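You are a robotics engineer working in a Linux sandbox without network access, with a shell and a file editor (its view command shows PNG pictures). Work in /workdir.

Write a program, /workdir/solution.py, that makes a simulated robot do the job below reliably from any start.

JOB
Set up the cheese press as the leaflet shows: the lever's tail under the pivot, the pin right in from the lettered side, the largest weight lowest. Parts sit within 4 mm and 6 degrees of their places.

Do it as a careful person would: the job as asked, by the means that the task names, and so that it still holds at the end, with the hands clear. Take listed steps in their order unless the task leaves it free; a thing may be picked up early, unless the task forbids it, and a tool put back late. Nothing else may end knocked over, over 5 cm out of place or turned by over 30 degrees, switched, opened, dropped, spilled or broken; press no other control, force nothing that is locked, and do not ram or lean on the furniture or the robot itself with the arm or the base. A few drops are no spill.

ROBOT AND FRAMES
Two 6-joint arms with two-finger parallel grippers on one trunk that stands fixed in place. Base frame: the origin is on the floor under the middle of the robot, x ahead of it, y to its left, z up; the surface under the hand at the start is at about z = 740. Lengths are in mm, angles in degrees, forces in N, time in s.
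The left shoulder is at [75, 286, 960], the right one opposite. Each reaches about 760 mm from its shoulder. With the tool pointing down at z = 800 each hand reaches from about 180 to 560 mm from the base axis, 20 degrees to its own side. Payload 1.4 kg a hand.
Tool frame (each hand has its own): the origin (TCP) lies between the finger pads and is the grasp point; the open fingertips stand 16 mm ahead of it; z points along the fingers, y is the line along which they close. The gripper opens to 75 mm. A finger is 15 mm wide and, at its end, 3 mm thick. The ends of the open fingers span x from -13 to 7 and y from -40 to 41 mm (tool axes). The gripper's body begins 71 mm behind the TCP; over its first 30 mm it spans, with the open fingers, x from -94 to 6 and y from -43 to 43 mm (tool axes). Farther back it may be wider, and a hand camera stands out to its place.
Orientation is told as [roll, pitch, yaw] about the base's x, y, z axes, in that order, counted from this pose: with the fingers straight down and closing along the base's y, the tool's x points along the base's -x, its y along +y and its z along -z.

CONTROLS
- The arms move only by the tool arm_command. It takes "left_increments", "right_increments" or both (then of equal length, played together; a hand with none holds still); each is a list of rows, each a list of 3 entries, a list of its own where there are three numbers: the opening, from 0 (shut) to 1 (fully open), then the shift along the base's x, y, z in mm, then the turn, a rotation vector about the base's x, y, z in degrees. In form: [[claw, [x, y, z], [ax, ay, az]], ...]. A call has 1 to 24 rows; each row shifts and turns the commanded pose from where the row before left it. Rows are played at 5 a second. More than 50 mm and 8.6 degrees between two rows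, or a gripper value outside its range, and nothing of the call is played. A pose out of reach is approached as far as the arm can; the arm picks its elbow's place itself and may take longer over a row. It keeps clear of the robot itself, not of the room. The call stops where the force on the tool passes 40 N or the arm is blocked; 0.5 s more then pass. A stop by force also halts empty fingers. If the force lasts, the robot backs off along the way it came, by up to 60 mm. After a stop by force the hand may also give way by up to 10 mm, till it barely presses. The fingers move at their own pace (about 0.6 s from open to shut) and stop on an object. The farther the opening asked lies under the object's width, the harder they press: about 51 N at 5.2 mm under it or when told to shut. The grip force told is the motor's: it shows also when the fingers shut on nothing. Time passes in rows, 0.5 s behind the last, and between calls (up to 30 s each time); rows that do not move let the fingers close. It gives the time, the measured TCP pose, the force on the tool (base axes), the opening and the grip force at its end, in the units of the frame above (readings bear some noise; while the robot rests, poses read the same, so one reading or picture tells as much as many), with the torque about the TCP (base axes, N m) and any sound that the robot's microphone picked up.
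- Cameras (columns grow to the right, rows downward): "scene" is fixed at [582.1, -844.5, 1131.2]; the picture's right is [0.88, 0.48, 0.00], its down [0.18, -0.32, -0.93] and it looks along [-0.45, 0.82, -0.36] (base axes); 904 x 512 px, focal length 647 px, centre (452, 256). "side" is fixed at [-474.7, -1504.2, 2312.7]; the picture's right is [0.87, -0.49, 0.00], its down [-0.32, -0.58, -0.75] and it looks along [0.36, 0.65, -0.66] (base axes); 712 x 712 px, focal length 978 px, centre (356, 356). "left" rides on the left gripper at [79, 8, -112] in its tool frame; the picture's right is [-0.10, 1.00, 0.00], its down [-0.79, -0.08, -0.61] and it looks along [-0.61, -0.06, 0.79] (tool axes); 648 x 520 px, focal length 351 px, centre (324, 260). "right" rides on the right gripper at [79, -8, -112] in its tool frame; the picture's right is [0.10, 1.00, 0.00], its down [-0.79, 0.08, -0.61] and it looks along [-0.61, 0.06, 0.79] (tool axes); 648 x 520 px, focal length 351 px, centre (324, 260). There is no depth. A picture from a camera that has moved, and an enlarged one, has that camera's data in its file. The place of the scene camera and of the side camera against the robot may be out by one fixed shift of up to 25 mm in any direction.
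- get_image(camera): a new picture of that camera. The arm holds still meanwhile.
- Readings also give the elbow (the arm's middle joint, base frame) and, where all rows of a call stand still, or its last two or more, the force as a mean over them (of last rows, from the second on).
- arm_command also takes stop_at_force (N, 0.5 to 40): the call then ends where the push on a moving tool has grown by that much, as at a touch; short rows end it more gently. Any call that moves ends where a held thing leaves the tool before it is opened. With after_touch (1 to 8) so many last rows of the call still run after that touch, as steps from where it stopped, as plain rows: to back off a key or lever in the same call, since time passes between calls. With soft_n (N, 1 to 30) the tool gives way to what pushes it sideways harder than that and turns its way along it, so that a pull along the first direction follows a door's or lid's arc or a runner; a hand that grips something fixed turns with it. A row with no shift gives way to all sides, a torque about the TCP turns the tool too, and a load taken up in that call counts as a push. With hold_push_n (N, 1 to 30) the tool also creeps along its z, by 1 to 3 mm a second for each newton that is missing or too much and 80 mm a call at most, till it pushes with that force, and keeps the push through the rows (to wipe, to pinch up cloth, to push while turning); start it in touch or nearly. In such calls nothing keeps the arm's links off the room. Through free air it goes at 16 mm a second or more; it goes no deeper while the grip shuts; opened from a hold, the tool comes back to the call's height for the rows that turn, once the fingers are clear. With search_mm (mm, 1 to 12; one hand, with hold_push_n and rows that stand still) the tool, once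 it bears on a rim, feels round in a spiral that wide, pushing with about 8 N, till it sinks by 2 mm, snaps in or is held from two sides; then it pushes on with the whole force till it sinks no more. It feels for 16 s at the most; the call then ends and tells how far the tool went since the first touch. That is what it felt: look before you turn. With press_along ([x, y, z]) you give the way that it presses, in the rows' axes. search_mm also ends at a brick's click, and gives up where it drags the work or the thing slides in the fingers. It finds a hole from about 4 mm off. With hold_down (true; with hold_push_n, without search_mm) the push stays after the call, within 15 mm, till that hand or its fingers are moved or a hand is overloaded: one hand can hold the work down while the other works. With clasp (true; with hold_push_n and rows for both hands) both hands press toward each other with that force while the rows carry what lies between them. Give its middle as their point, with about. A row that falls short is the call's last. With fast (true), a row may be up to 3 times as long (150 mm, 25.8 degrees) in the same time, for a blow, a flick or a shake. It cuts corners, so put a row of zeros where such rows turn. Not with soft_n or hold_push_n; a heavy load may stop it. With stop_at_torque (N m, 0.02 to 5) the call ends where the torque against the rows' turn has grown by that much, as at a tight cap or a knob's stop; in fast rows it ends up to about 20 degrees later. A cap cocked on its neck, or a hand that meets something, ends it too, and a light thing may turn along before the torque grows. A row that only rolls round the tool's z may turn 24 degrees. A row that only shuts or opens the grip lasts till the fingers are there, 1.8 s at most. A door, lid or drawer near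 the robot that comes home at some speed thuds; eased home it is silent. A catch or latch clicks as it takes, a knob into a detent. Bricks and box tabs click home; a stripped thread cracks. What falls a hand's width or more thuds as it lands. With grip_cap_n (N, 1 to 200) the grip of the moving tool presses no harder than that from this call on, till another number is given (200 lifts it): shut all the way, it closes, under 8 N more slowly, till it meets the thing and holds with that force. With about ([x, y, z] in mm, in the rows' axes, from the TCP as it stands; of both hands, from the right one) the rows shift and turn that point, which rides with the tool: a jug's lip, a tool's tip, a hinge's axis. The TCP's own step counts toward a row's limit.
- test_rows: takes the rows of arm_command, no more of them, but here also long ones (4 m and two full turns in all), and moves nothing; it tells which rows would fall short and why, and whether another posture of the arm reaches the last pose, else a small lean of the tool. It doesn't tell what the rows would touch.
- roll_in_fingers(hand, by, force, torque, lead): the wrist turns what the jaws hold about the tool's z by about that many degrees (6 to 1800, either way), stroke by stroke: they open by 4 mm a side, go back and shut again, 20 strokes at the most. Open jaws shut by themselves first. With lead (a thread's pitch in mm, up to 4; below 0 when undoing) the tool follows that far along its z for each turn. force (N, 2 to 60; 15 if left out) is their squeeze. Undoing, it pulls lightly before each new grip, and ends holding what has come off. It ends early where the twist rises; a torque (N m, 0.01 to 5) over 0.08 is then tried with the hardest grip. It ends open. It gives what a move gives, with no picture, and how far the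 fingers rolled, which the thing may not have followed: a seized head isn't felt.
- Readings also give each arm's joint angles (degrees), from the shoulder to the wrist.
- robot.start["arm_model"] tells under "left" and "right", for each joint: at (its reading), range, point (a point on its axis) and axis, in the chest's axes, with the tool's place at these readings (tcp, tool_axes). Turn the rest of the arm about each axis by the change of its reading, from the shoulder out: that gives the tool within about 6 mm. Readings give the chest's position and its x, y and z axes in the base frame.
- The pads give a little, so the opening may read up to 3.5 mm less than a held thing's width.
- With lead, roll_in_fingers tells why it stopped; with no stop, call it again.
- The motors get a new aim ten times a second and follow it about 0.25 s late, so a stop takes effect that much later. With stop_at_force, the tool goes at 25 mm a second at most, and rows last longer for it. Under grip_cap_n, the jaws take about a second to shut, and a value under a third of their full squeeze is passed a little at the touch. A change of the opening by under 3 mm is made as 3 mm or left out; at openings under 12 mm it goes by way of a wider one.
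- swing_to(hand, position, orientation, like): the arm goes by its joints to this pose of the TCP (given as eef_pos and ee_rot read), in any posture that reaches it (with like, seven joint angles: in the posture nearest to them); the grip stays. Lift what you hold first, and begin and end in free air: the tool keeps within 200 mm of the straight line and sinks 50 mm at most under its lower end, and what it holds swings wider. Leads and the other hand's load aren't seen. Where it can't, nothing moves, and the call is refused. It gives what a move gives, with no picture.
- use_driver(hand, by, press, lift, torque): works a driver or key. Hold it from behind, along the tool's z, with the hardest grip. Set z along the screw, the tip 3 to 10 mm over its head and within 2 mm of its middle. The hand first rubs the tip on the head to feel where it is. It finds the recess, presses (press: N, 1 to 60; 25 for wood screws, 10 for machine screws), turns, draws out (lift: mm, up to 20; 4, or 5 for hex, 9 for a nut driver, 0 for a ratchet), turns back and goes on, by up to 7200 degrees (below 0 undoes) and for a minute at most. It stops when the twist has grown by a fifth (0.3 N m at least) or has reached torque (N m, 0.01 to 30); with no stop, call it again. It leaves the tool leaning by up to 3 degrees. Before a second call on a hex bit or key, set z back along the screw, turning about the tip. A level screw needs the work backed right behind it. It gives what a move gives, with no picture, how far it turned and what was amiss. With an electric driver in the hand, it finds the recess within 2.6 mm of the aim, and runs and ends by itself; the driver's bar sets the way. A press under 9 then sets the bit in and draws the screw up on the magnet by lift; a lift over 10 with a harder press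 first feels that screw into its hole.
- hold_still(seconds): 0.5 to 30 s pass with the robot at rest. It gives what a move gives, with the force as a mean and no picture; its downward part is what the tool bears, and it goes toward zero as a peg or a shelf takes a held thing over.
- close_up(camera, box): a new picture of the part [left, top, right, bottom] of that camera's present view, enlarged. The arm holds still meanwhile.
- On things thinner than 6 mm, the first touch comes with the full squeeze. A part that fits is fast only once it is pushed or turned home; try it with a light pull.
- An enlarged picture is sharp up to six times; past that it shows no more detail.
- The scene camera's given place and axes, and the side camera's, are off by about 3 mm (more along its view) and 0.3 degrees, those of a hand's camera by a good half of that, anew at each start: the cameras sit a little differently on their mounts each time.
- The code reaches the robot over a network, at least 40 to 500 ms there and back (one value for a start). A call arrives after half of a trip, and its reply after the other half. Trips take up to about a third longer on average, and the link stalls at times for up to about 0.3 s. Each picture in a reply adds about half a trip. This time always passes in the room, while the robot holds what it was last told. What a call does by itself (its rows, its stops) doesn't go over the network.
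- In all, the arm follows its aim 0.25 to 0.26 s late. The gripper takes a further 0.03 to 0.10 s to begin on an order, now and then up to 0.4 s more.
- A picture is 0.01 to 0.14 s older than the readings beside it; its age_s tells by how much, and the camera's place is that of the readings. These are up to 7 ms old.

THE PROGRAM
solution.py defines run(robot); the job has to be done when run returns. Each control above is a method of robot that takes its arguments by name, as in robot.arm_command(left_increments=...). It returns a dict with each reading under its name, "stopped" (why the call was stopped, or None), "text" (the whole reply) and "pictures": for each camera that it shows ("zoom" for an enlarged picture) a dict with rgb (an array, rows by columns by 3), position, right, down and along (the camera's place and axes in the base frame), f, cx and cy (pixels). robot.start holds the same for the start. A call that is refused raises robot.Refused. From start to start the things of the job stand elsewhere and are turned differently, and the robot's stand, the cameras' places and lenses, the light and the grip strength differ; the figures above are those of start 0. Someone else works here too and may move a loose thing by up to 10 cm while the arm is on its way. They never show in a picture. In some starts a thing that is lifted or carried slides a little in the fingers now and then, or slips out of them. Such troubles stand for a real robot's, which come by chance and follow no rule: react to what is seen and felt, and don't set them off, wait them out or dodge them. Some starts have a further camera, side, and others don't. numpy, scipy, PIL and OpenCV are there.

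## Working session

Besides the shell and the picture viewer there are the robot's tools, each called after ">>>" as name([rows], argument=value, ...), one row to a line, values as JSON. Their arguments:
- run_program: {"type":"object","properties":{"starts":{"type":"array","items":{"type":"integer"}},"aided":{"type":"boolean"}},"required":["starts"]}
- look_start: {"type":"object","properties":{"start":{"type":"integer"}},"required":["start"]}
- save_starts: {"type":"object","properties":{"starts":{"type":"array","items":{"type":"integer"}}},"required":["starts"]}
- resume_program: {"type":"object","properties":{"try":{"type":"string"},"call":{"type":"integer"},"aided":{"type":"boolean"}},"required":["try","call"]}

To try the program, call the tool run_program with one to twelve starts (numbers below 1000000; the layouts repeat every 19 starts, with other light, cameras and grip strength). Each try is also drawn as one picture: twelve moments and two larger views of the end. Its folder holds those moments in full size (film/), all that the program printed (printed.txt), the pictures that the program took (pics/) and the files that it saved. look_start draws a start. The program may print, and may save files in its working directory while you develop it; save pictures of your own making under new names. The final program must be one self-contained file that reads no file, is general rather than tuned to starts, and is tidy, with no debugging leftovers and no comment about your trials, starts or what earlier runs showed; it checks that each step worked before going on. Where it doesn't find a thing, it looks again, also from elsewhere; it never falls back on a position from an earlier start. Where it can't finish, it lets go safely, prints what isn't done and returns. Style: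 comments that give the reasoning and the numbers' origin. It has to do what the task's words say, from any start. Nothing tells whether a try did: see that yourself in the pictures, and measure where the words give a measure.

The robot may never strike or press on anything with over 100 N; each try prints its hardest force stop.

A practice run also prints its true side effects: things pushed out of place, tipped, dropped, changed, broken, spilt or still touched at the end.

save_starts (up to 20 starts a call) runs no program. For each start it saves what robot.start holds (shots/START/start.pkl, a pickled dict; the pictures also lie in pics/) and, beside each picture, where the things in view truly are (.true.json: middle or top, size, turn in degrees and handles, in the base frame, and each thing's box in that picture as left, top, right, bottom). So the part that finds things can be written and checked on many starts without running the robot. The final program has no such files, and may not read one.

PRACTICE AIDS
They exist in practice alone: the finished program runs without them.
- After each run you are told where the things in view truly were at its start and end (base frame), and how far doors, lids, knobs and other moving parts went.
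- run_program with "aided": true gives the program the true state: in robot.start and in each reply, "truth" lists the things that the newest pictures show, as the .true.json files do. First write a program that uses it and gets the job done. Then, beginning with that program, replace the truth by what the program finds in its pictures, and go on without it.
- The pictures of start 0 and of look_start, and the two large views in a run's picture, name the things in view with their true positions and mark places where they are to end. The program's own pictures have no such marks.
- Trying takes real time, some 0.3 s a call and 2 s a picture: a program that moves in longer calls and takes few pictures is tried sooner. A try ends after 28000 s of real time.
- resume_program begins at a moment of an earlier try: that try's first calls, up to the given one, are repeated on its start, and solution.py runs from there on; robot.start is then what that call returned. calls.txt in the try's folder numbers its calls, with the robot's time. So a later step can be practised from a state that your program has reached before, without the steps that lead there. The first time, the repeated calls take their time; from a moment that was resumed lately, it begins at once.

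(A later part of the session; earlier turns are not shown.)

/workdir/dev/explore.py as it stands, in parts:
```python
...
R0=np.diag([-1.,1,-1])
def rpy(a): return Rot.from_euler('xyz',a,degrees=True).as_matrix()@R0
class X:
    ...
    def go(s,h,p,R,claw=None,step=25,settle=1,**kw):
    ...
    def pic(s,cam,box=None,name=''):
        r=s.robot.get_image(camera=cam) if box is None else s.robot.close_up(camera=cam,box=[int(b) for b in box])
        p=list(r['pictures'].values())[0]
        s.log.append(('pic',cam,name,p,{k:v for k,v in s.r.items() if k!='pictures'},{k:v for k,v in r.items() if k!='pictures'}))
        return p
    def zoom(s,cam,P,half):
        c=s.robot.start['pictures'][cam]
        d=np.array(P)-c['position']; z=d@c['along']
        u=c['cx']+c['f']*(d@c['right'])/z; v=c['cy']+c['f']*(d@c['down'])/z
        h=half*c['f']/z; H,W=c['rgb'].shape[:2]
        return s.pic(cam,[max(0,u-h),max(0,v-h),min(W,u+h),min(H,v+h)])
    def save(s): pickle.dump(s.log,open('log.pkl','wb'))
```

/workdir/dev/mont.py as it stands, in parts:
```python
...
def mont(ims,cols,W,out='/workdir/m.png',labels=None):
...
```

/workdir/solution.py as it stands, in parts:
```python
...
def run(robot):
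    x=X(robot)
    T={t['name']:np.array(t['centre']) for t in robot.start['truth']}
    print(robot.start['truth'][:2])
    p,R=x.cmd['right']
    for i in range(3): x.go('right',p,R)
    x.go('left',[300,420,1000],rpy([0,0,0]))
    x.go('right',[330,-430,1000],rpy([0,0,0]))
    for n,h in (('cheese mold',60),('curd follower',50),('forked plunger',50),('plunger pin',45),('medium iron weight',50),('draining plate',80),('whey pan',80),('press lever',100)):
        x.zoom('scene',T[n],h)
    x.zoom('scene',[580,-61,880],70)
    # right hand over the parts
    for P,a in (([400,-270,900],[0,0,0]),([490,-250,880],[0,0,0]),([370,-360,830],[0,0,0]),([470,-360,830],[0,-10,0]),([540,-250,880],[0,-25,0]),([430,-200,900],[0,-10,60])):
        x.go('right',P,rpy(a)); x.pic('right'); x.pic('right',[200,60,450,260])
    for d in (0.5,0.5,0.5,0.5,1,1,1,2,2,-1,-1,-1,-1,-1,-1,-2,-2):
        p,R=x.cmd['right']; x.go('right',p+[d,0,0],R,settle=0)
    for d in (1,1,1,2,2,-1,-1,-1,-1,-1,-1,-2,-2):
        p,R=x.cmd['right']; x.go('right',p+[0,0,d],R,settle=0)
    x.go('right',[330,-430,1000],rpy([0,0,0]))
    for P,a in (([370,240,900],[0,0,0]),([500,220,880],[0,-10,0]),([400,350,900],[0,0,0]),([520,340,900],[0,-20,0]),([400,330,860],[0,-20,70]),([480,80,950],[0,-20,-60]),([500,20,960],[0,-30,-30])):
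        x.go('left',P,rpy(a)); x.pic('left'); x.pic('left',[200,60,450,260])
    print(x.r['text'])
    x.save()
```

View /workdir/m.png

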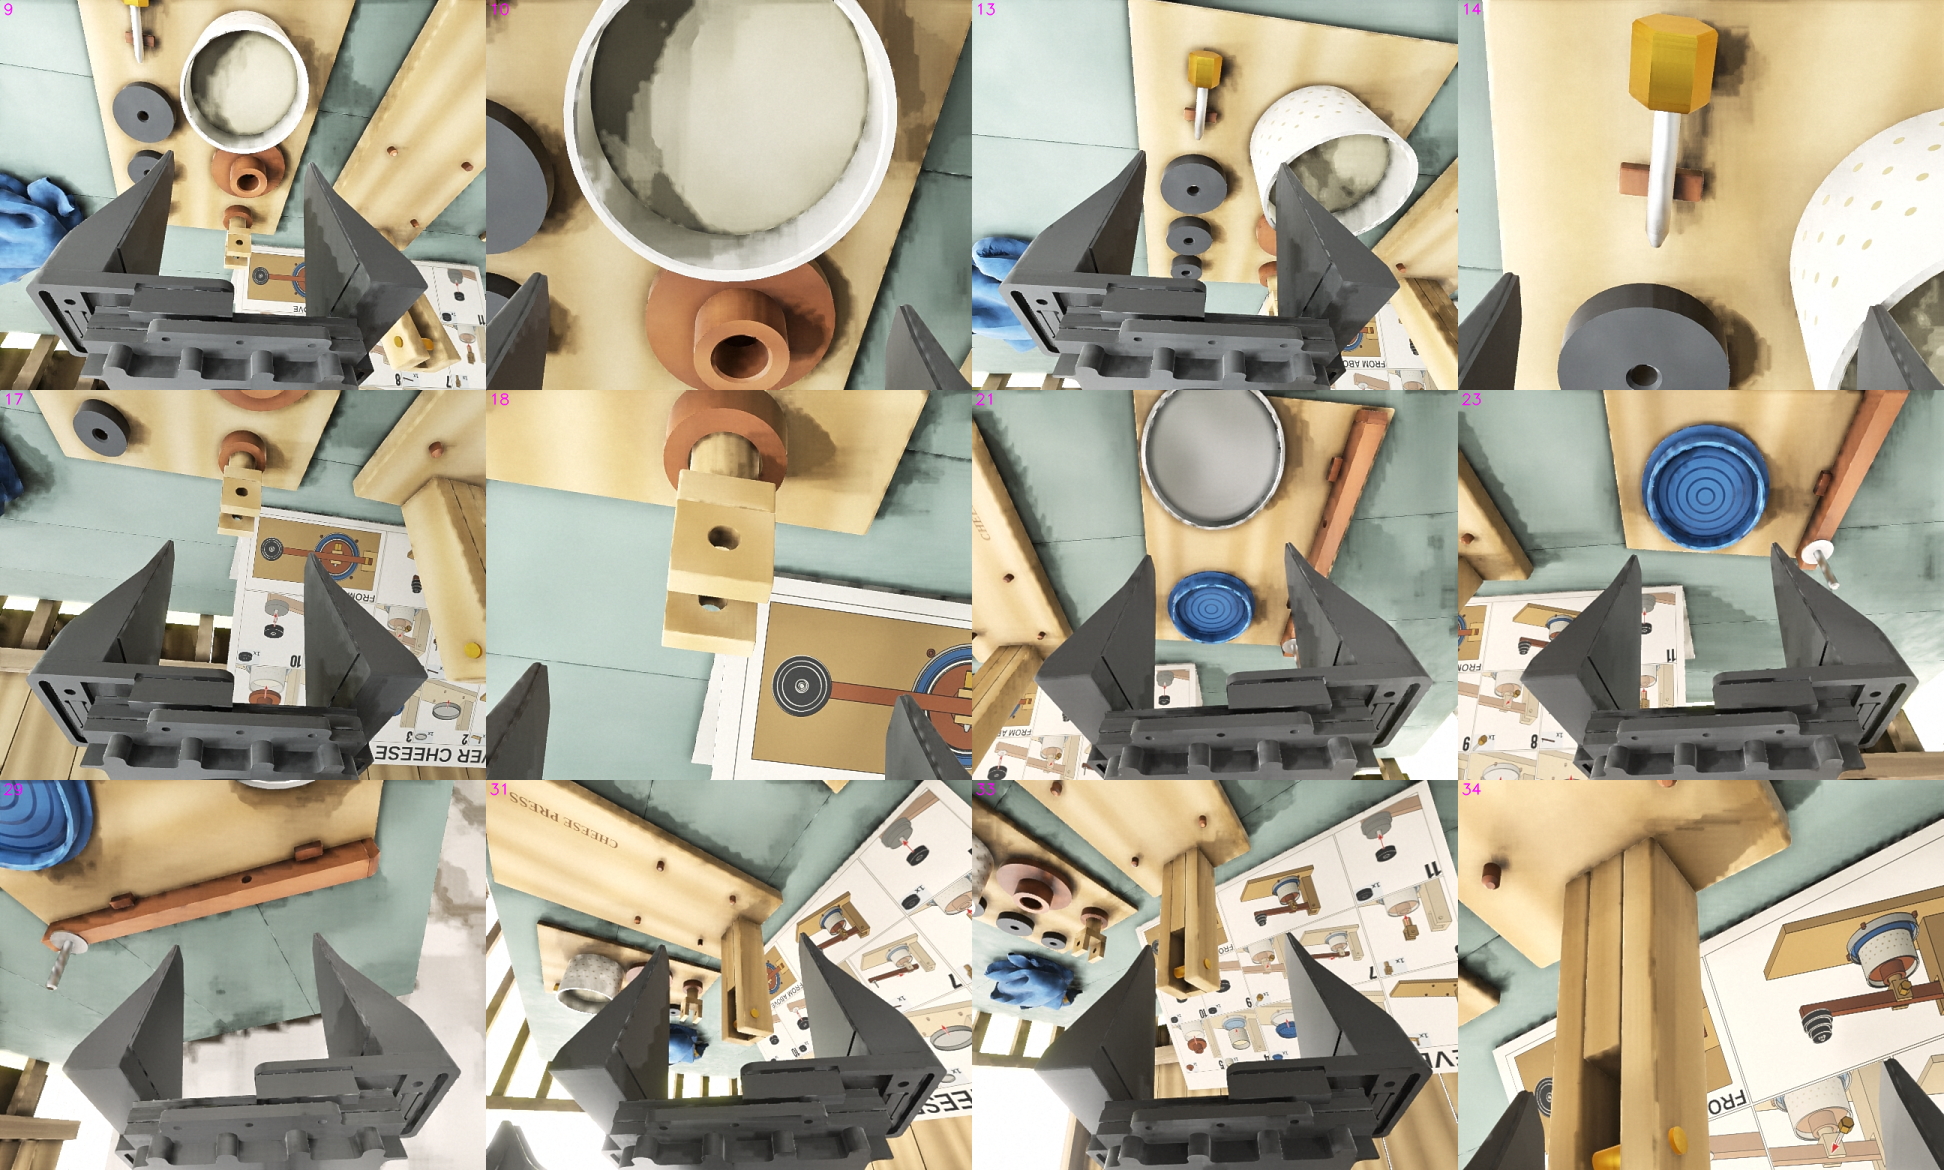

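```bash
cd /workdir; cat > dev/geo.py <<'E'
import numpy as np, cv2
from scipy.spatial.transform import Rotation
from scipy.spatial import ConvexHull
X,Y,Z=np.eye(3)
def rot(w): return Rotation.from_rotvec(w,degrees=True).as_matrix()
def rotvec(R): return Rotation.from_matrix(R[:3,:3]).as_rotvec(degrees=True)
def frame(p=(0,0,0),w=(0,0,0)):
    T=np.eye(4); w=np.asarray(w,float); T[:3,:3]=w if w.ndim==2 else rot(w); T[:3,3]=p; return T
def inv(T): return frame(-T[:3,:3].T@T[:3,3],T[:3,:3].T)
def apply(T,P): return np.asarray(P,float)@T[:3,:3].T+T[:3,3]
def unit(v): v=np.asarray(v,float); return v/np.maximum(np.linalg.norm(v,axis=-1,keepdims=True),1e-12)
def cam_pose(p): return frame(p['position'],Rotation.from_matrix(np.array([p['right'],p['down'],p['along']]).T).as_matrix())
def project(p,C,P):
    Q=apply(inv(C),P); z=np.maximum(Q[...,2:],1e-3)
    return Q[...,:2]/z*p['f']+[p['cx'],p['cy']],Q[...,2]
class Shape:
    def __init__(s): s.hulls=[];s.tubes=[];s.lines=[];s.circles=[];s.cones=[]
    def hull(s,pts,edges=True):
        pts=np.array(pts,float); h=ConvexHull(pts)
        planes=np.unique(h.equations.round(4),axis=0); s.hulls.append(planes); return s
    def box(s,lo,hi,edges=True):
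        c=np.array([[x,y,z] for x in(lo[0],hi[0]) for y in(lo[1],hi[1]) for z in(lo[2],hi[2])],float)
        s.hulls.append(np.array([[-1,0,0,lo[0]],[0,-1,0,lo[1]],[0,0,-1,lo[2]],[1,0,0,-hi[0]],[0,1,0,-hi[1]],[0,0,1,-hi[2]]],float))
        if edges:
            for i in range(8):
                for b in(1,2,4):
                    if not i&b: s.lines.append((c[i],c[i|b]))
        return s
    def path(s,pts,closed=False):
        pts=np.array(pts,float)
        for i in range(len(pts)-(not closed)): s.lines.append((pts[i],pts[(i+1)%len(pts)]))
        return s
    def tube(s,ri,ro,z0,z1,T=np.eye(4)): s.tubes.append((T,ri,ro,z0,z1)); return s
    def ring(s,r,z,T=np.eye(4)): s.circles.append((T,r,z)); return s
    def side(s,r0,z0,r1,z1,T=np.eye(4)): s.cones.append((T,r0,z0,r1,z1)); return s
    def cyl(s,ri,ro,z0,z1,T=np.eye(4)):
        return s.tube(ri,ro,z0,z1,T).ring(ro,z0,T).ring(ro,z1,T).side(ro,z0,ro,z1,T)
    def samples(s,eye,counts):
        """points, tangents, curve ids; counts: function(length) or list"""
        P=[];D=[];I=[];N=[];k=0
        def n_of(L):
            n=counts(L) if callable(counts) else counts[len(N)]
            N.append(n); return (np.arange(n)+.5)/max(n,1)
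        for a,b in s.lines:
            t=n_of(np.linalg.norm(b-a))[:,None]; P.append(a+t*(b-a)); D.append(np.tile(unit(b-a),(len(t),1))); I.append(np.full(len(t),k)); k+=1
        for T,r,z in s.circles:
            a=2*np.pi*n_of(2*np.pi*r); c,si=np.cos(a),np.sin(a)
            P.append(apply(T,np.c_[r*c,r*si,z+0*a])); D.append(np.c_[-si,c,0*a]@T[:3,:3].T); I.append(np.full(len(a),k)); k+=1
        for T,r0,z0,r1,z1 in s.cones:
            e=apply(inv(T),eye); d=np.hypot(e[0],e[1]); re=r0+(r1-r0)*(e[2]-z0)/(z1-z0)
            for sg in(1,-1):
                t=n_of(abs(z1-z0) if abs(re)<d else 0)[:,None]
                a=np.arctan2(e[1],e[0])+sg*np.arccos(np.clip(re/max(d,1e-6),-1,1)); u=np.array([np.cos(a),np.sin(a),0])
                A=apply(T,r0*u+z0*Z);B=apply(T,r1*u+z1*Z)
                P.append(A+t*(B-A)); D.append(np.tile(unit(B-A),(len(t),1))); I.append(np.full(len(t),k))
            k+=1
        return np.vstack(P),np.vstack(D),np.concatenate(I),N
    def hides(s,P,eye,slack=.25):
        V=eye-P; out=np.zeros(len(P),bool)
        for pl in s.hulls:
            a=P@pl[:,:3].T+pl[:,3]+slack; b=V@pl[:,:3].T
            t=-a/np.where(abs(b)<1e-9,1e-9,b)
            out|=np.where(b<0,t,0).max(1).clip(0)<np.where(b>=0,t,1).min(1).clip(None,1)
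        for T,ri,ro,z0,z1 in s.tubes:
            p=apply(inv(T),P); v=V@T[:3,:3]
            vz=np.where(abs(v[:,2])<1e-9,1e-9,v[:,2]); ta=(z0+slack-p[:,2])/vz; tb=(z1-slack-p[:,2])/vz
            lo=np.minimum(ta,tb).clip(0); hi=np.maximum(ta,tb).clip(None,1)
            A=(v[:,:2]**2).sum(1)+1e-12; B=(p[:,:2]*v[:,:2]).sum(1); C=(p[:,:2]**2).sum(1)
            r2=lambda t:A*t*t+2*B*t+C
            near=r2(np.clip(-B/A,lo,np.maximum(hi,lo))); far=np.maximum(r2(lo),r2(hi))
            out|=(lo<hi)&(near<(ro-slack)**2)&(far>((ri+slack)**2 if ri else -1))
        return out
E
cat > dev/meas.py <<'E'
# offline: parametric models and a generic edge fitter, to measure the parts
from geo import *
import pickle
AY=frame(w=[-90,0,0]); AX=frame(w=[0,90,0])   # z -> y, z -> x
D=dict(bt=15,px0=-150,px1=-110,py=20,slot=8,slotz=130,pivx=-130,pivz=165,pivr=6,pivo=1,cx=-45,pegd=47.4,pegr=4,pegh=10,pegc=2,
 pan_ro=62,pan_ri=59,pan_f=2,pan_cz=3,pan_cr=59,pl_rf=57.5,pl_f=4,pl_ro=51,pl_ri=48,pl_fl=4,
 m_ro=46.5,m_ri=43.5,m_rc=44.5,m_zc=66,m_curd=44,f_t=10,f_rb=19,f_rs=11,f_rc=12.5,f_zc=34,
 p_r=10,p_z=36,p_fl=46,p_gap=8,p_hz=62,p_hr=4.5,
 l_w=7,l_h=24,l_hx=-50,l_hz=12,l_hr=4.5,l_sx=131,l_dr=15,l_dt=2,l_sr=3.5,l_tx=-140,
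 n_h=18,n_r=3.5,n_cz=54,n_cr=1.5,w_r=4.5,w_rc=6,w_zc=12.5,
 h_x=-50,h_y=115,h_ro=18,h_ri=11,h_z=24)
def shapes(d):
    d=type('d',(),d); S={}
    s=Shape().box([-160,-75,0],[160,75,d.bt])
    s.box([d.px0,-d.py,d.bt],[d.px1,-d.slot,185],0).box([d.px0,d.slot,d.bt],[d.px1,d.py,185],0).box([d.px0,-d.py,d.bt],[d.px1,d.py,d.slotz],0)
    for x in(d.px0,d.px1): s.path([[x,y,z] for y,z in((-d.py,d.bt),(-d.py,185),(-d.slot,185),(-d.slot,d.slotz),(d.slot,d.slotz),(d.slot,185),(d.py,185),(d.py,d.bt))],True)
    for y,z in((d.py,d.bt),(d.py,185),(d.slot,185),(d.slot,d.slotz)):
        for g in(1,-1): s.path([[d.px0,g*y,z],[d.px1,g*y,z]])
    T=frame([d.pivx,0,d.pivz])@AY; s.cyl(0,d.pivr,-d.py-d.pivo,d.py+d.pivo,T)
    for a in(1,-1):
        for b in(1,-1):
            T=frame([d.cx+a*d.pegd,b*d.pegd,d.bt]); s.cyl(0,d.pegr,0,d.pegh-d.pegc,T).ring(d.pegr-d.pegc,d.pegh,T)
    S['base']=s
    S['pan']=Shape().cyl(d.pan_ri,d.pan_ro,d.pan_cz,18).ring(d.pan_ri,18).ring(d.pan_ri,d.pan_f).tube(0,d.pan_cr,0,d.pan_f).ring(d.pan_cr,0)
    S['plate']=Shape().cyl(0,d.pl_rf,0,d.pl_f).cyl(d.pl_ri,d.pl_ro,d.pl_f,20).ring(d.pl_ri,20).ring(d.pl_ri,d.pl_fl)
    S['mold']=Shape().cyl(d.m_ri,d.m_ro,0,68).ring(d.m_rc,68).ring(d.m_ri,d.m_zc).ring(d.m_ri,d.m_curd).tube(0,d.m_ri+1,0,d.m_curd)
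    S['follower']=Shape().cyl(0,42,0,d.f_t).cyl(d.f_rs,d.f_rb,d.f_t,36).ring(d.f_rc,36).ring(d.f_rs,d.f_zc)
    s=Shape().cyl(0,d.p_r,0,d.p_z).box([-14,-17,d.p_z],[14,17,d.p_fl],0).box([-14,-17,d.p_z],[14,-d.p_gap,76],0).box([-14,d.p_gap,d.p_z],[14,17,76],0)
    U=((-17,d.p_z),(-17,76),(-d.p_gap,76),(-d.p_gap,d.p_fl),(d.p_gap,d.p_fl),(d.p_gap,76),(17,76),(17,d.p_z))
    for x in(-14,14): s.path([[x,y,z] for y,z in U],True)
    for y,z in U: s.path([[-14,y,z],[14,y,z]])
    for y in(-17,-d.p_gap,d.p_gap,17): s.ring(d.p_hr,y,frame([0,0,d.p_hz])@AY)
    S['plunger']=s
    s=Shape().box([d.l_tx,-d.l_w,0],[146,d.l_w,d.l_h]); T=frame([d.l_sx,0,0])
    s.cyl(0,d.l_dr,d.l_h,d.l_h+d.l_dt,T).cyl(0,d.l_sr,d.l_h+d.l_dt,72,T)
    for y in(-d.l_w,d.l_w): s.ring(d.l_hr,y,frame([d.l_hx,0,d.l_hz])@AY)
    S['lever']=s
    s=Shape(); a=np.radians(np.arange(6)*60); hx=lambda x:np.c_[x+0*a,10.39*np.cos(a),10.39*np.sin(a)]
    s.hull(np.vstack([hx(0),hx(d.n_h)])).path(hx(0),True).path(hx(d.n_h),True)
    for p,q in zip(hx(0),hx(d.n_h)): s.path([p,q])
    s.tube(0,d.n_r,d.n_h,d.n_cz,AX).side(d.n_r,d.n_h,d.n_r,d.n_cz,AX).ring(d.n_r,d.n_h,AX).side(d.n_r,d.n_cz,d.n_cr,60,AX).ring(d.n_cr,60,AX)
    S['pin']=s
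    for n,r in(('large',29),('medium',24),('small',19)): S[n]=Shape().cyl(d.w_r,r,0,14).ring(d.w_rc,14).ring(d.w_r,d.w_zc)
    S['boardL']=Shape().box([-110,-150,0],[110,150,10])
    T=frame([d.h_x,d.h_y,0]); S['boardR']=Shape().box([-110,-150,0],[110,150,10]).cyl(d.h_ri,d.h_ro,10,d.h_z,T).ring(d.h_ri,d.h_z,T)
    return S
NAMES={'cheese press base':'base','whey pan':'pan','draining plate':'plate','cheese mold':'mold','curd follower':'follower','forked plunger':'plunger','press lever':'lever','plunger pin':'pin','large iron weight':'large','medium iron weight':'medium','small iron weight':'small'}
def poses(truth):
    P={}
    for t in truth:
        n=NAMES.get(t['name'])
        if t['name'].endswith('parts board'): n='boardR' if t['size'][2]>20 else 'boardL'
        if n=='pin': P[n]=frame(t['centre'],[0,0,t['yaw']+90])@frame([-30,0,0])
        elif n: P[n]=frame(t['centre'],[0,0,t['yaw']])@frame([0,0,-t['size'][2]/2])
    return P
def visible(S,P,name,pic,C,step=6,extra=()):
    T=P[name]; eye=apply(inv(T),C[:3,3]); mm=max(np.linalg.norm(eye),60)/pic['f']*step
    p,d,i,N=S[name].samples(eye,lambda L:int(min(L/mm,600)+.5)); W=apply(T,p)
    uv,z=project(pic,C,W); H,Wd=pic['rgb'].shape[:2]
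    ok=(z>20)&(uv[:,0]>3)&(uv[:,1]>3)&(uv[:,0]<Wd-4)&(uv[:,1]<H-4)
    for sh,Tk in [(S[k],P[k]) for k in P]+list(extra):
        if ok.any(): ok[ok]&=~sh.hides(apply(inv(Tk),W[ok]),apply(inv(Tk),C[:3,3]))
    uv2,_=project(pic,C,W+.1*d@T[:3,:3].T); t=unit(uv2-uv)
    return dict(p=p,ok=ok,N=N,uv=uv,n=np.c_[-t[:,1],t[:,0]],id=i,z=z)
def overlay(S,P,pic,C,scale=1,step=6,extra=()):
    im=cv2.resize(pic['rgb'],None,fx=scale,fy=scale,interpolation=cv2.INTER_CUBIC)
    for k in P:
        v=visible(S,P,k,pic,C,step,extra)
        for u in v['uv'][v['ok']]*scale-.5: cv2.circle(im,(int(u[0]*16),int(u[1]*16)),12,(255,0,0),-1,cv2.LINE_AA,4)
    return im
def lab(pic):
    if 'lab' not in pic:
        L=cv2.cvtColor(pic['rgb'].astype(np.float32)/255,cv2.COLOR_RGB2Lab)*np.float32([1,1.5,1.5])
        pic['lab']=L
    return pic['lab']
def edges(pic,uv,n,R):
    """signed offset of the best edge along n, and its weight"""
    sg=max(.7,R/10); im=cv2.GaussianBlur(lab(pic),(0,0),sg)
    s=np.linspace(-R,R,41); t=np.c_[n[:,1],-n[:,0]]
    def at(o):
        acc=0
        for k in(-2,0,2):
            q=(uv[:,None]+(s+o)[None,:,None]*n[:,None]+k*sg*t[:,None]-.5).astype(np.float32)
            acc=acc+cv2.remap(im,q[...,0],q[...,1],cv2.INTER_LINEAR,borderMode=cv2.BORDER_REPLICATE)
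        return acc/3
    g=np.linalg.norm(at(sg)-at(-sg),axis=2)
    pk=np.zeros_like(g); pk[:,1:-1]=np.where((g[:,1:-1]>=g[:,:-2])&(g[:,1:-1]>g[:,2:]),g[:,1:-1],0)
    sc=pk**2/(pk**2+6**2)*np.exp(-(s/R)**2*2); j=sc.argmax(1).clip(1,39); r=np.arange(len(j))
    a,b,c=g[r,j-1],g[r,j],g[r,j+1]; off=s[j]+(s[1]-s[0])*np.clip(.5*(a-c)/np.minimum(a-2*b+c,-1e-6),-1,1)
    return off,sc[r,j]
def fit(d,P,pics,dims=(),objs={},ranges=(12,8,5,4,3,3),csig=None,verbose=True,use=None):
    """pics: list of dict(pic, key) with shared camera poses cams[key]; objs: name-> dofs (indices of xyz,rxyz)"""
    keys=sorted({p['key'] for p in pics}); cams={p['key']:p['C'] for p in pics}
    for R in ranges:
        S=shapes(d); rows=[]
        par=[('d',k) for k in dims]+[('o',k,j) for k in objs for j in objs[k]]+[('c',k,j) for k in keys for j in range(6)]
        Sd={k:shapes({**d,k:d[k]+.01}) for k in dims}
        H=np.zeros((len(par),)*2); g=np.zeros(len(par)); tot=[]
        for p in pics:
            C=cams[p['key']]
            for name in (use or P):
                v=visible(S,P,name,p,C,extra=[(s,C@T) for s,T in p.get('extra',[])]); ok=v['ok']
                if ok.sum()<4: continue
                off,w=edges(p,v['uv'][ok],v['n'][ok],R); w=w/(1+(off/(R/3))**2)**2
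                J=np.zeros((ok.sum(),len(par))); T=P[name]; eye=apply(inv(T),C[:3,3]); q=v['p'][ok]
                dd=lambda Cc,W,e:((project(p,Cc,W)[0]-v['uv'][ok])*v['n'][ok]).sum(1)/e
                for i,a in enumerate(par):
                    if a[0]=='d': J[:,i]=dd(C,apply(T,Sd[a[1]][name].samples(eye,v['N'])[0][ok]),.01)
                    elif a[0]=='o' and a[1]==name: e=np.eye(6)[a[2]]*.001; J[:,i]=dd(C,apply(T@frame(e[:3],e[3:]),q),.001)
                    elif a[0]=='c' and a[1]==p['key']: e=np.eye(6)[a[2]]*.001; J[:,i]=dd(C@frame(e[:3],e[3:]),apply(T,q),.001)
                H+=J.T@(w[:,None]*J); g+=J.T@(w*off); tot.append(np.c_[off,w])
        damp=np.array([.3 if a[0]!='c' else (csig or (.02,1))[a[2]//3] for a in par])*R*R/9
        Hi=np.linalg.inv(H+np.diag(damp)); x=Hi@g
        for a,e in zip(par,x):
            if a[0]=='d': d[a[1]]+=e
            else:
                v=np.eye(6)[a[2]]*e; tgt=P if a[0]=='o' else cams; tgt[a[1]]=tgt[a[1]]@frame(v[:3],v[3:])
        tot=np.vstack(tot)
    for p in pics: p['C']=cams[p['key']]; p['q']=(tot[:,1].mean(),np.sqrt((tot[:,0]**2*tot[:,1]).sum()/tot[:,1].sum()))
    if verbose: print('n',len(tot),'w %.2f rms %.2f'%pics[0]['q'],' '.join(f'{k}={d[k]:.2f}({np.sqrt(Hi[i,i]):.2f})' for i,k in enumerate(dims)))
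def coarse(S,P,pic,C,names,R=60,extra=(),sg=2.5,rolls=(0,)):
    """turn the camera so that the outlines lie best on oriented edges"""
    im=cv2.GaussianBlur(lab(pic),(0,0),sg*.6); gx=cv2.Sobel(im,-1,1,0)/8; gy=cv2.Sobel(im,-1,0,1)/8
    a=(gx*gx-gy*gy).sum(2); b=(2*gx*gy).sum(2); m=(gx*gx+gy*gy).sum(2)+1.5**2
    A=np.pad(cv2.GaussianBlur(a/m,(0,0),sg*.5),R); B=np.pad(cv2.GaussianBlur(b/m,(0,0),sg*.5),R)
    best=(-1,)
    V=[visible(S,P,k,pic,C,8,extra) for k in names]
    uv=np.vstack([v['uv'][v['ok']] for v in V]); n=np.vstack([v['n'][v['ok']] for v in V])
    rays=np.c_[(uv-[pic['cx'],pic['cy']])/pic['f'],np.ones(len(uv))]; c2=n[:,0]**2-n[:,1]**2; s2=2*n[:,0]*n[:,1]
    st=np.degrees(2.5/pic['f']); ang=np.arange(-int(R/2.5),int(R/2.5)+1)*st
    W=np.array([[i,j,k] for i in ang for j in ang for k in rolls]); sc=np.zeros(len(W))
    for i in range(0,len(W),500):
        q=np.einsum('nj,kji->kni',rays,rot(W[i:i+500])); u=(q[...,0]/q[...,2]*pic['f']+pic['cx']+R).astype(int).clip(0,A.shape[1]-1); v=(q[...,1]/q[...,2]*pic['f']+pic['cy']+R).astype(int).clip(0,A.shape[0]-1)
        sc[i:i+500]=(A[v,u]*c2+B[v,u]*s2).mean(1)
    return C@frame(w=W[sc.argmax()]),sc.max()
E
cat > dev/t1.py <<'E'
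from meas import *; from mont import mont
st=pickle.load(open('/workdir/shots/4/start.pkl','rb')); import json
L=[l for l in pickle.load(open('/workdir/runs/003_start4/log.pkl','rb')) if l[0]=='pic']
P=poses(json.load(open('/workdir/shots/4/pics/000_scene.true.json'))['things']); d=dict(D)
p=dict(st['pictures']['scene'],key='s'); C0=cam_pose(p)
p['C'],s=coarse(shapes(d),P,p,C0,list(P),30); print(s)
fit(d,P,[p],ranges=(10,8,6,4,3,3,2))
print(p['C'][:3,3]-C0[:3,3],rotvec(p['C']@inv(C0)))
Zs=[dict(l[3],key='s',C=p['C']) for l in L[:9]]
fit(d,P,[p]+Zs,ranges=(12,10,8,6,4,3,3))
print(p['C'][:3,3]-C0[:3,3],rotvec(p['C']@inv(C0)))
S=shapes(d)
mont([overlay(S,P,p,p['C'],2,4)[300:1024,500:1400]]+[overlay(S,P,Zs[i],p['C'])[:,150:786] for i in(1,2,3,7,8)],3,640)
E
cd dev; time python3 t1.py
```

```text
0.4603771995060316
n 1406 w 0.22 rms 0.36 
[-6.21550617 -8.5878836   2.581038  ] [-1.1670368   0.25895915  0.57865085]
n 14103 w 0.12 rms 0.55 
[-6.83132246 -9.51338628  2.81910213] [-1.14889492  0.27176158  0.52245198]
real	0m4.779s
user	0m4.684s
sys	0m0.230s
```

View /workdir/m.png

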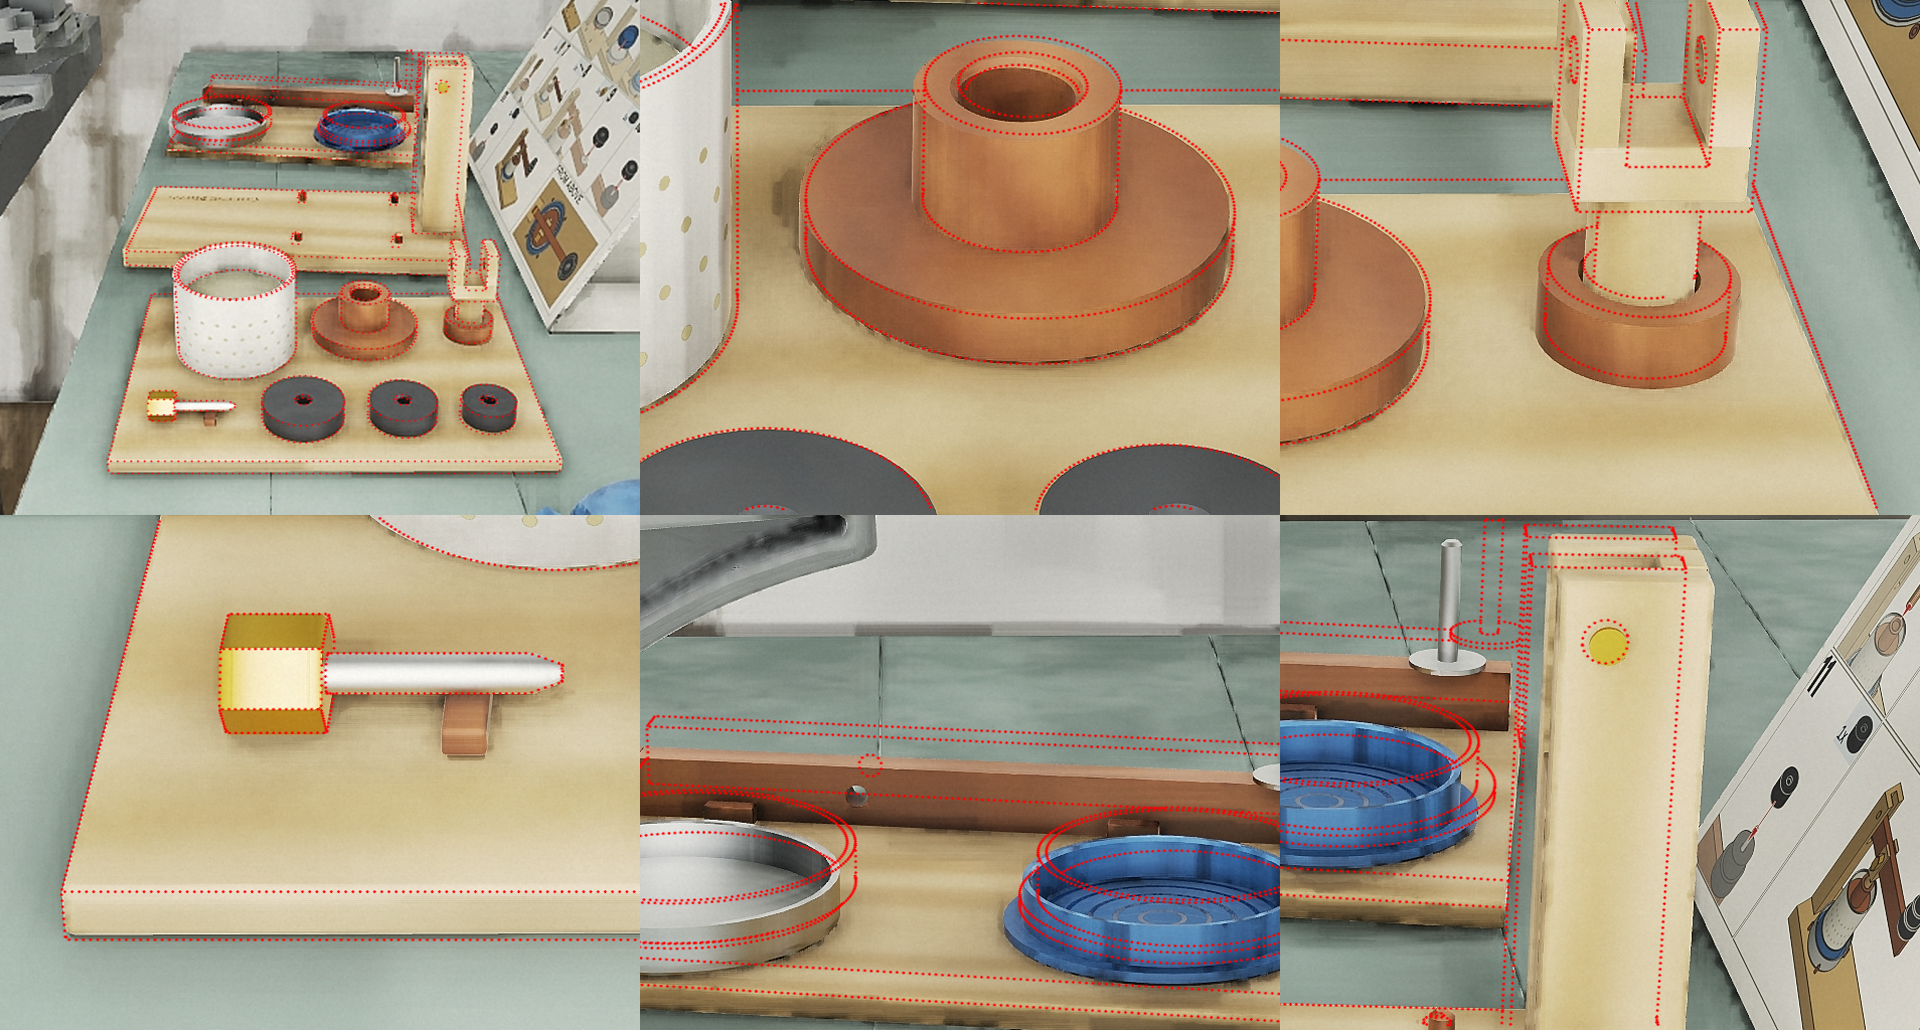

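```bash
cd /workdir/dev; cat >> meas.py <<'E'
def oriented(pic,sg=2.5):
    im=cv2.GaussianBlur(lab(pic),(0,0),sg*.6); gx=cv2.Sobel(im,-1,1,0)/8; gy=cv2.Sobel(im,-1,0,1)/8
    a=(gx*gx-gy*gy).sum(2); b=(2*gx*gy).sum(2); m=(gx*gx+gy*gy).sum(2)+1.5**2
    return cv2.GaussianBlur(a/m,(0,0),sg*.5),cv2.GaussianBlur(b/m,(0,0),sg*.5)
def search(S,P,pic,Cs,names,extra=(),sg=2.5,step=8):
    A,B=oriented(pic,sg); C=Cs[len(Cs)//2]
    V=[visible(S,P,k,pic,C,step,extra) for k in names]
    W=np.vstack([apply(P[k],v['p'][v['ok']]) for k,v in zip(names,V)]); n=np.vstack([v['n'][v['ok']] for v in V])
    c2=n[:,0]**2-n[:,1]**2; s2=2*n[:,0]*n[:,1]; sc=[]
    for C in Cs:
        uv,_=project(pic,C,W); u=uv[:,0].astype(int).clip(0,A.shape[1]-1); v=uv[:,1].astype(int).clip(0,A.shape[0]-1)
        sc.append((A[v,u]*c2+B[v,u]*s2).mean())
    return Cs[np.argmax(sc)],max(sc)
def shifts(C,R,st):
    g=np.arange(-R,R+.1,st); return [frame([a,b,c])@C for a in g for b in g for c in g]
E
cat > t1.py <<'E'
from meas import *; from mont import mont
st=pickle.load(open('/workdir/shots/4/start.pkl','rb')); import json
L=[l for l in pickle.load(open('/workdir/runs/003_start4/log.pkl','rb')) if l[0]=='pic']
P=poses(json.load(open('/workdir/shots/4/pics/000_scene.true.json'))['things']); d=dict(D)
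d.update(px0=-155,px1=-115,pivx=-135,pivr=5,f_rb=20,f_t=12,p_z=38,p_fl=50,p_r=11,h_ro=20,h_ri=12,l_hx=-52,l_sx=120)
p=dict(st['pictures']['scene'],key='s'); C0=cam_pose(p)
p['C'],s=search(shapes(d),P,p,shifts(C0,30,3),list(P)); print(s,p['C'][:3,3]-C0[:3,3])
fit(d,P,[p],ranges=(6,4,3,3,2))
print(p['C'][:3,3]-C0[:3,3],rotvec(p['C']@inv(C0)))
Zs=[dict(l[3],key='s',C=p['C']) for l in L[:9]]
fit(d,P,[p]+Zs,ranges=(12,10,8,6,4,3,3))
print(p['C'][:3,3]-C0[:3,3],rotvec(p['C']@inv(C0)))
S=shapes(d)
mont([overlay(S,P,Zs[i],p['C'])[:,150:786] for i in(6,5,1,2,7,8)],3,640)
E
time python3 t1.py
```

```text
0.6137823446870417 [-15. -12. -12.]
n 1454 w 0.37 rms 0.32 
[-13.54611024 -15.61945577  -9.73214303] [-0.063216    0.18067033 -0.03283753]
n 14867 w 0.24 rms 0.53 
[-13.46497621 -15.55465277  -9.60510683] [-0.06980945  0.17791456 -0.02768902]
real	0m5.587s
user	0m5.596s
sys	0m0.173s
```

View /workdir/m.png

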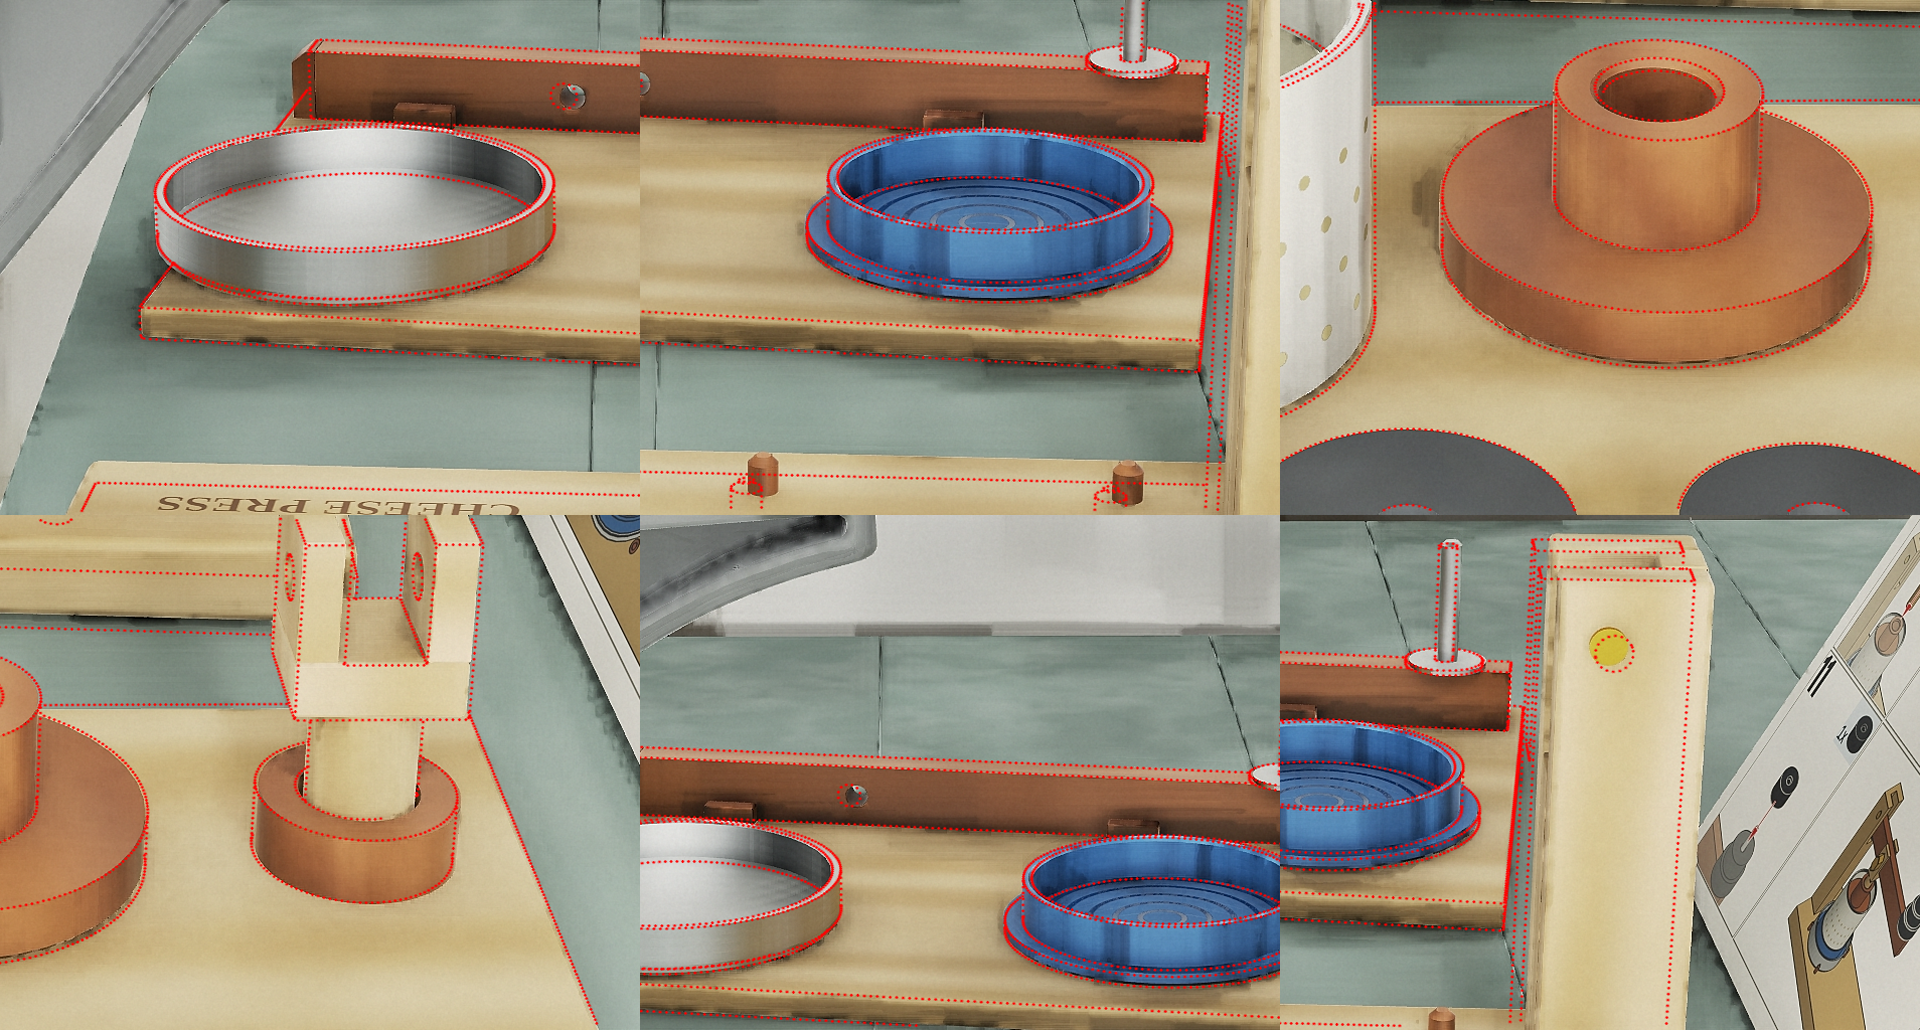

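```bash
cd /workdir; cat > solution.py <<'E'
import sys; sys.path.insert(0,'/workdir/dev')
from explore import *
def run(robot):
    x=X(robot)
    T={t['name']:np.array(t['centre']) for t in robot.start['truth']}
    x.go('left',[300,420,1000],rpy([0,0,0]))
    x.go('right',[330,-430,1000],rpy([0,0,0]))
    B=T['cheese press base']
    x.zoom('scene',B+[0,140,60],50); x.zoom('scene',B+[0,50,-70],70); x.zoom('scene',B+[0,140,-40],60)
    # gripper from the side
    for yaw,claw in ((0,1),(90,1),(90,0),(0,0),(-90,0.5)):
        x.go('right',[400,-380,900],rpy([0,0,yaw]),claw=claw,settle=4)
        x.zoom('scene',[400,-380,980],130); x.zoom('scene',[400,-380,920],50); x.pic('right'); 
    x.go('right',[400,-380,900],rpy([0,0,0]),claw=1)
    rng=np.random.default_rng(1)
    def rand(h,lo,hi,n):
        sh=np.array([60,300 if h=='left' else -300])
        for i in range(n):
            P=rng.uniform(lo,hi); d=P[:2]-sh; az=np.degrees(np.arctan2(d[1],d[0])); r=np.hypot(*d)
            tilt=max(0,(r-400)/5)+rng.uniform(0,15)
            R=Rot.from_euler('xyz',[rng.uniform(-8,8),-tilt,az],degrees=True).as_matrix()@Rot.from_euler('z',rng.uniform(-70,70),degrees=True).as_matrix()@R0
            x.go(h,P,R); x.pic(h)
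    rand('right',[330,-400,900],[520,-30,980],24)
    x.go('right',[400,-250,1000],rpy([0,-10,0])); x.go('right',[330,-430,1000],rpy([0,0,0]))
    rand('left',[330,30,990],[520,400,1010],8)
    x.go('left',[400,300,1000],rpy([0,-10,0]))
    rand('left',[330,230,870],[520,400,950],12)
    x.save()
E
```

```text
(no output)
```

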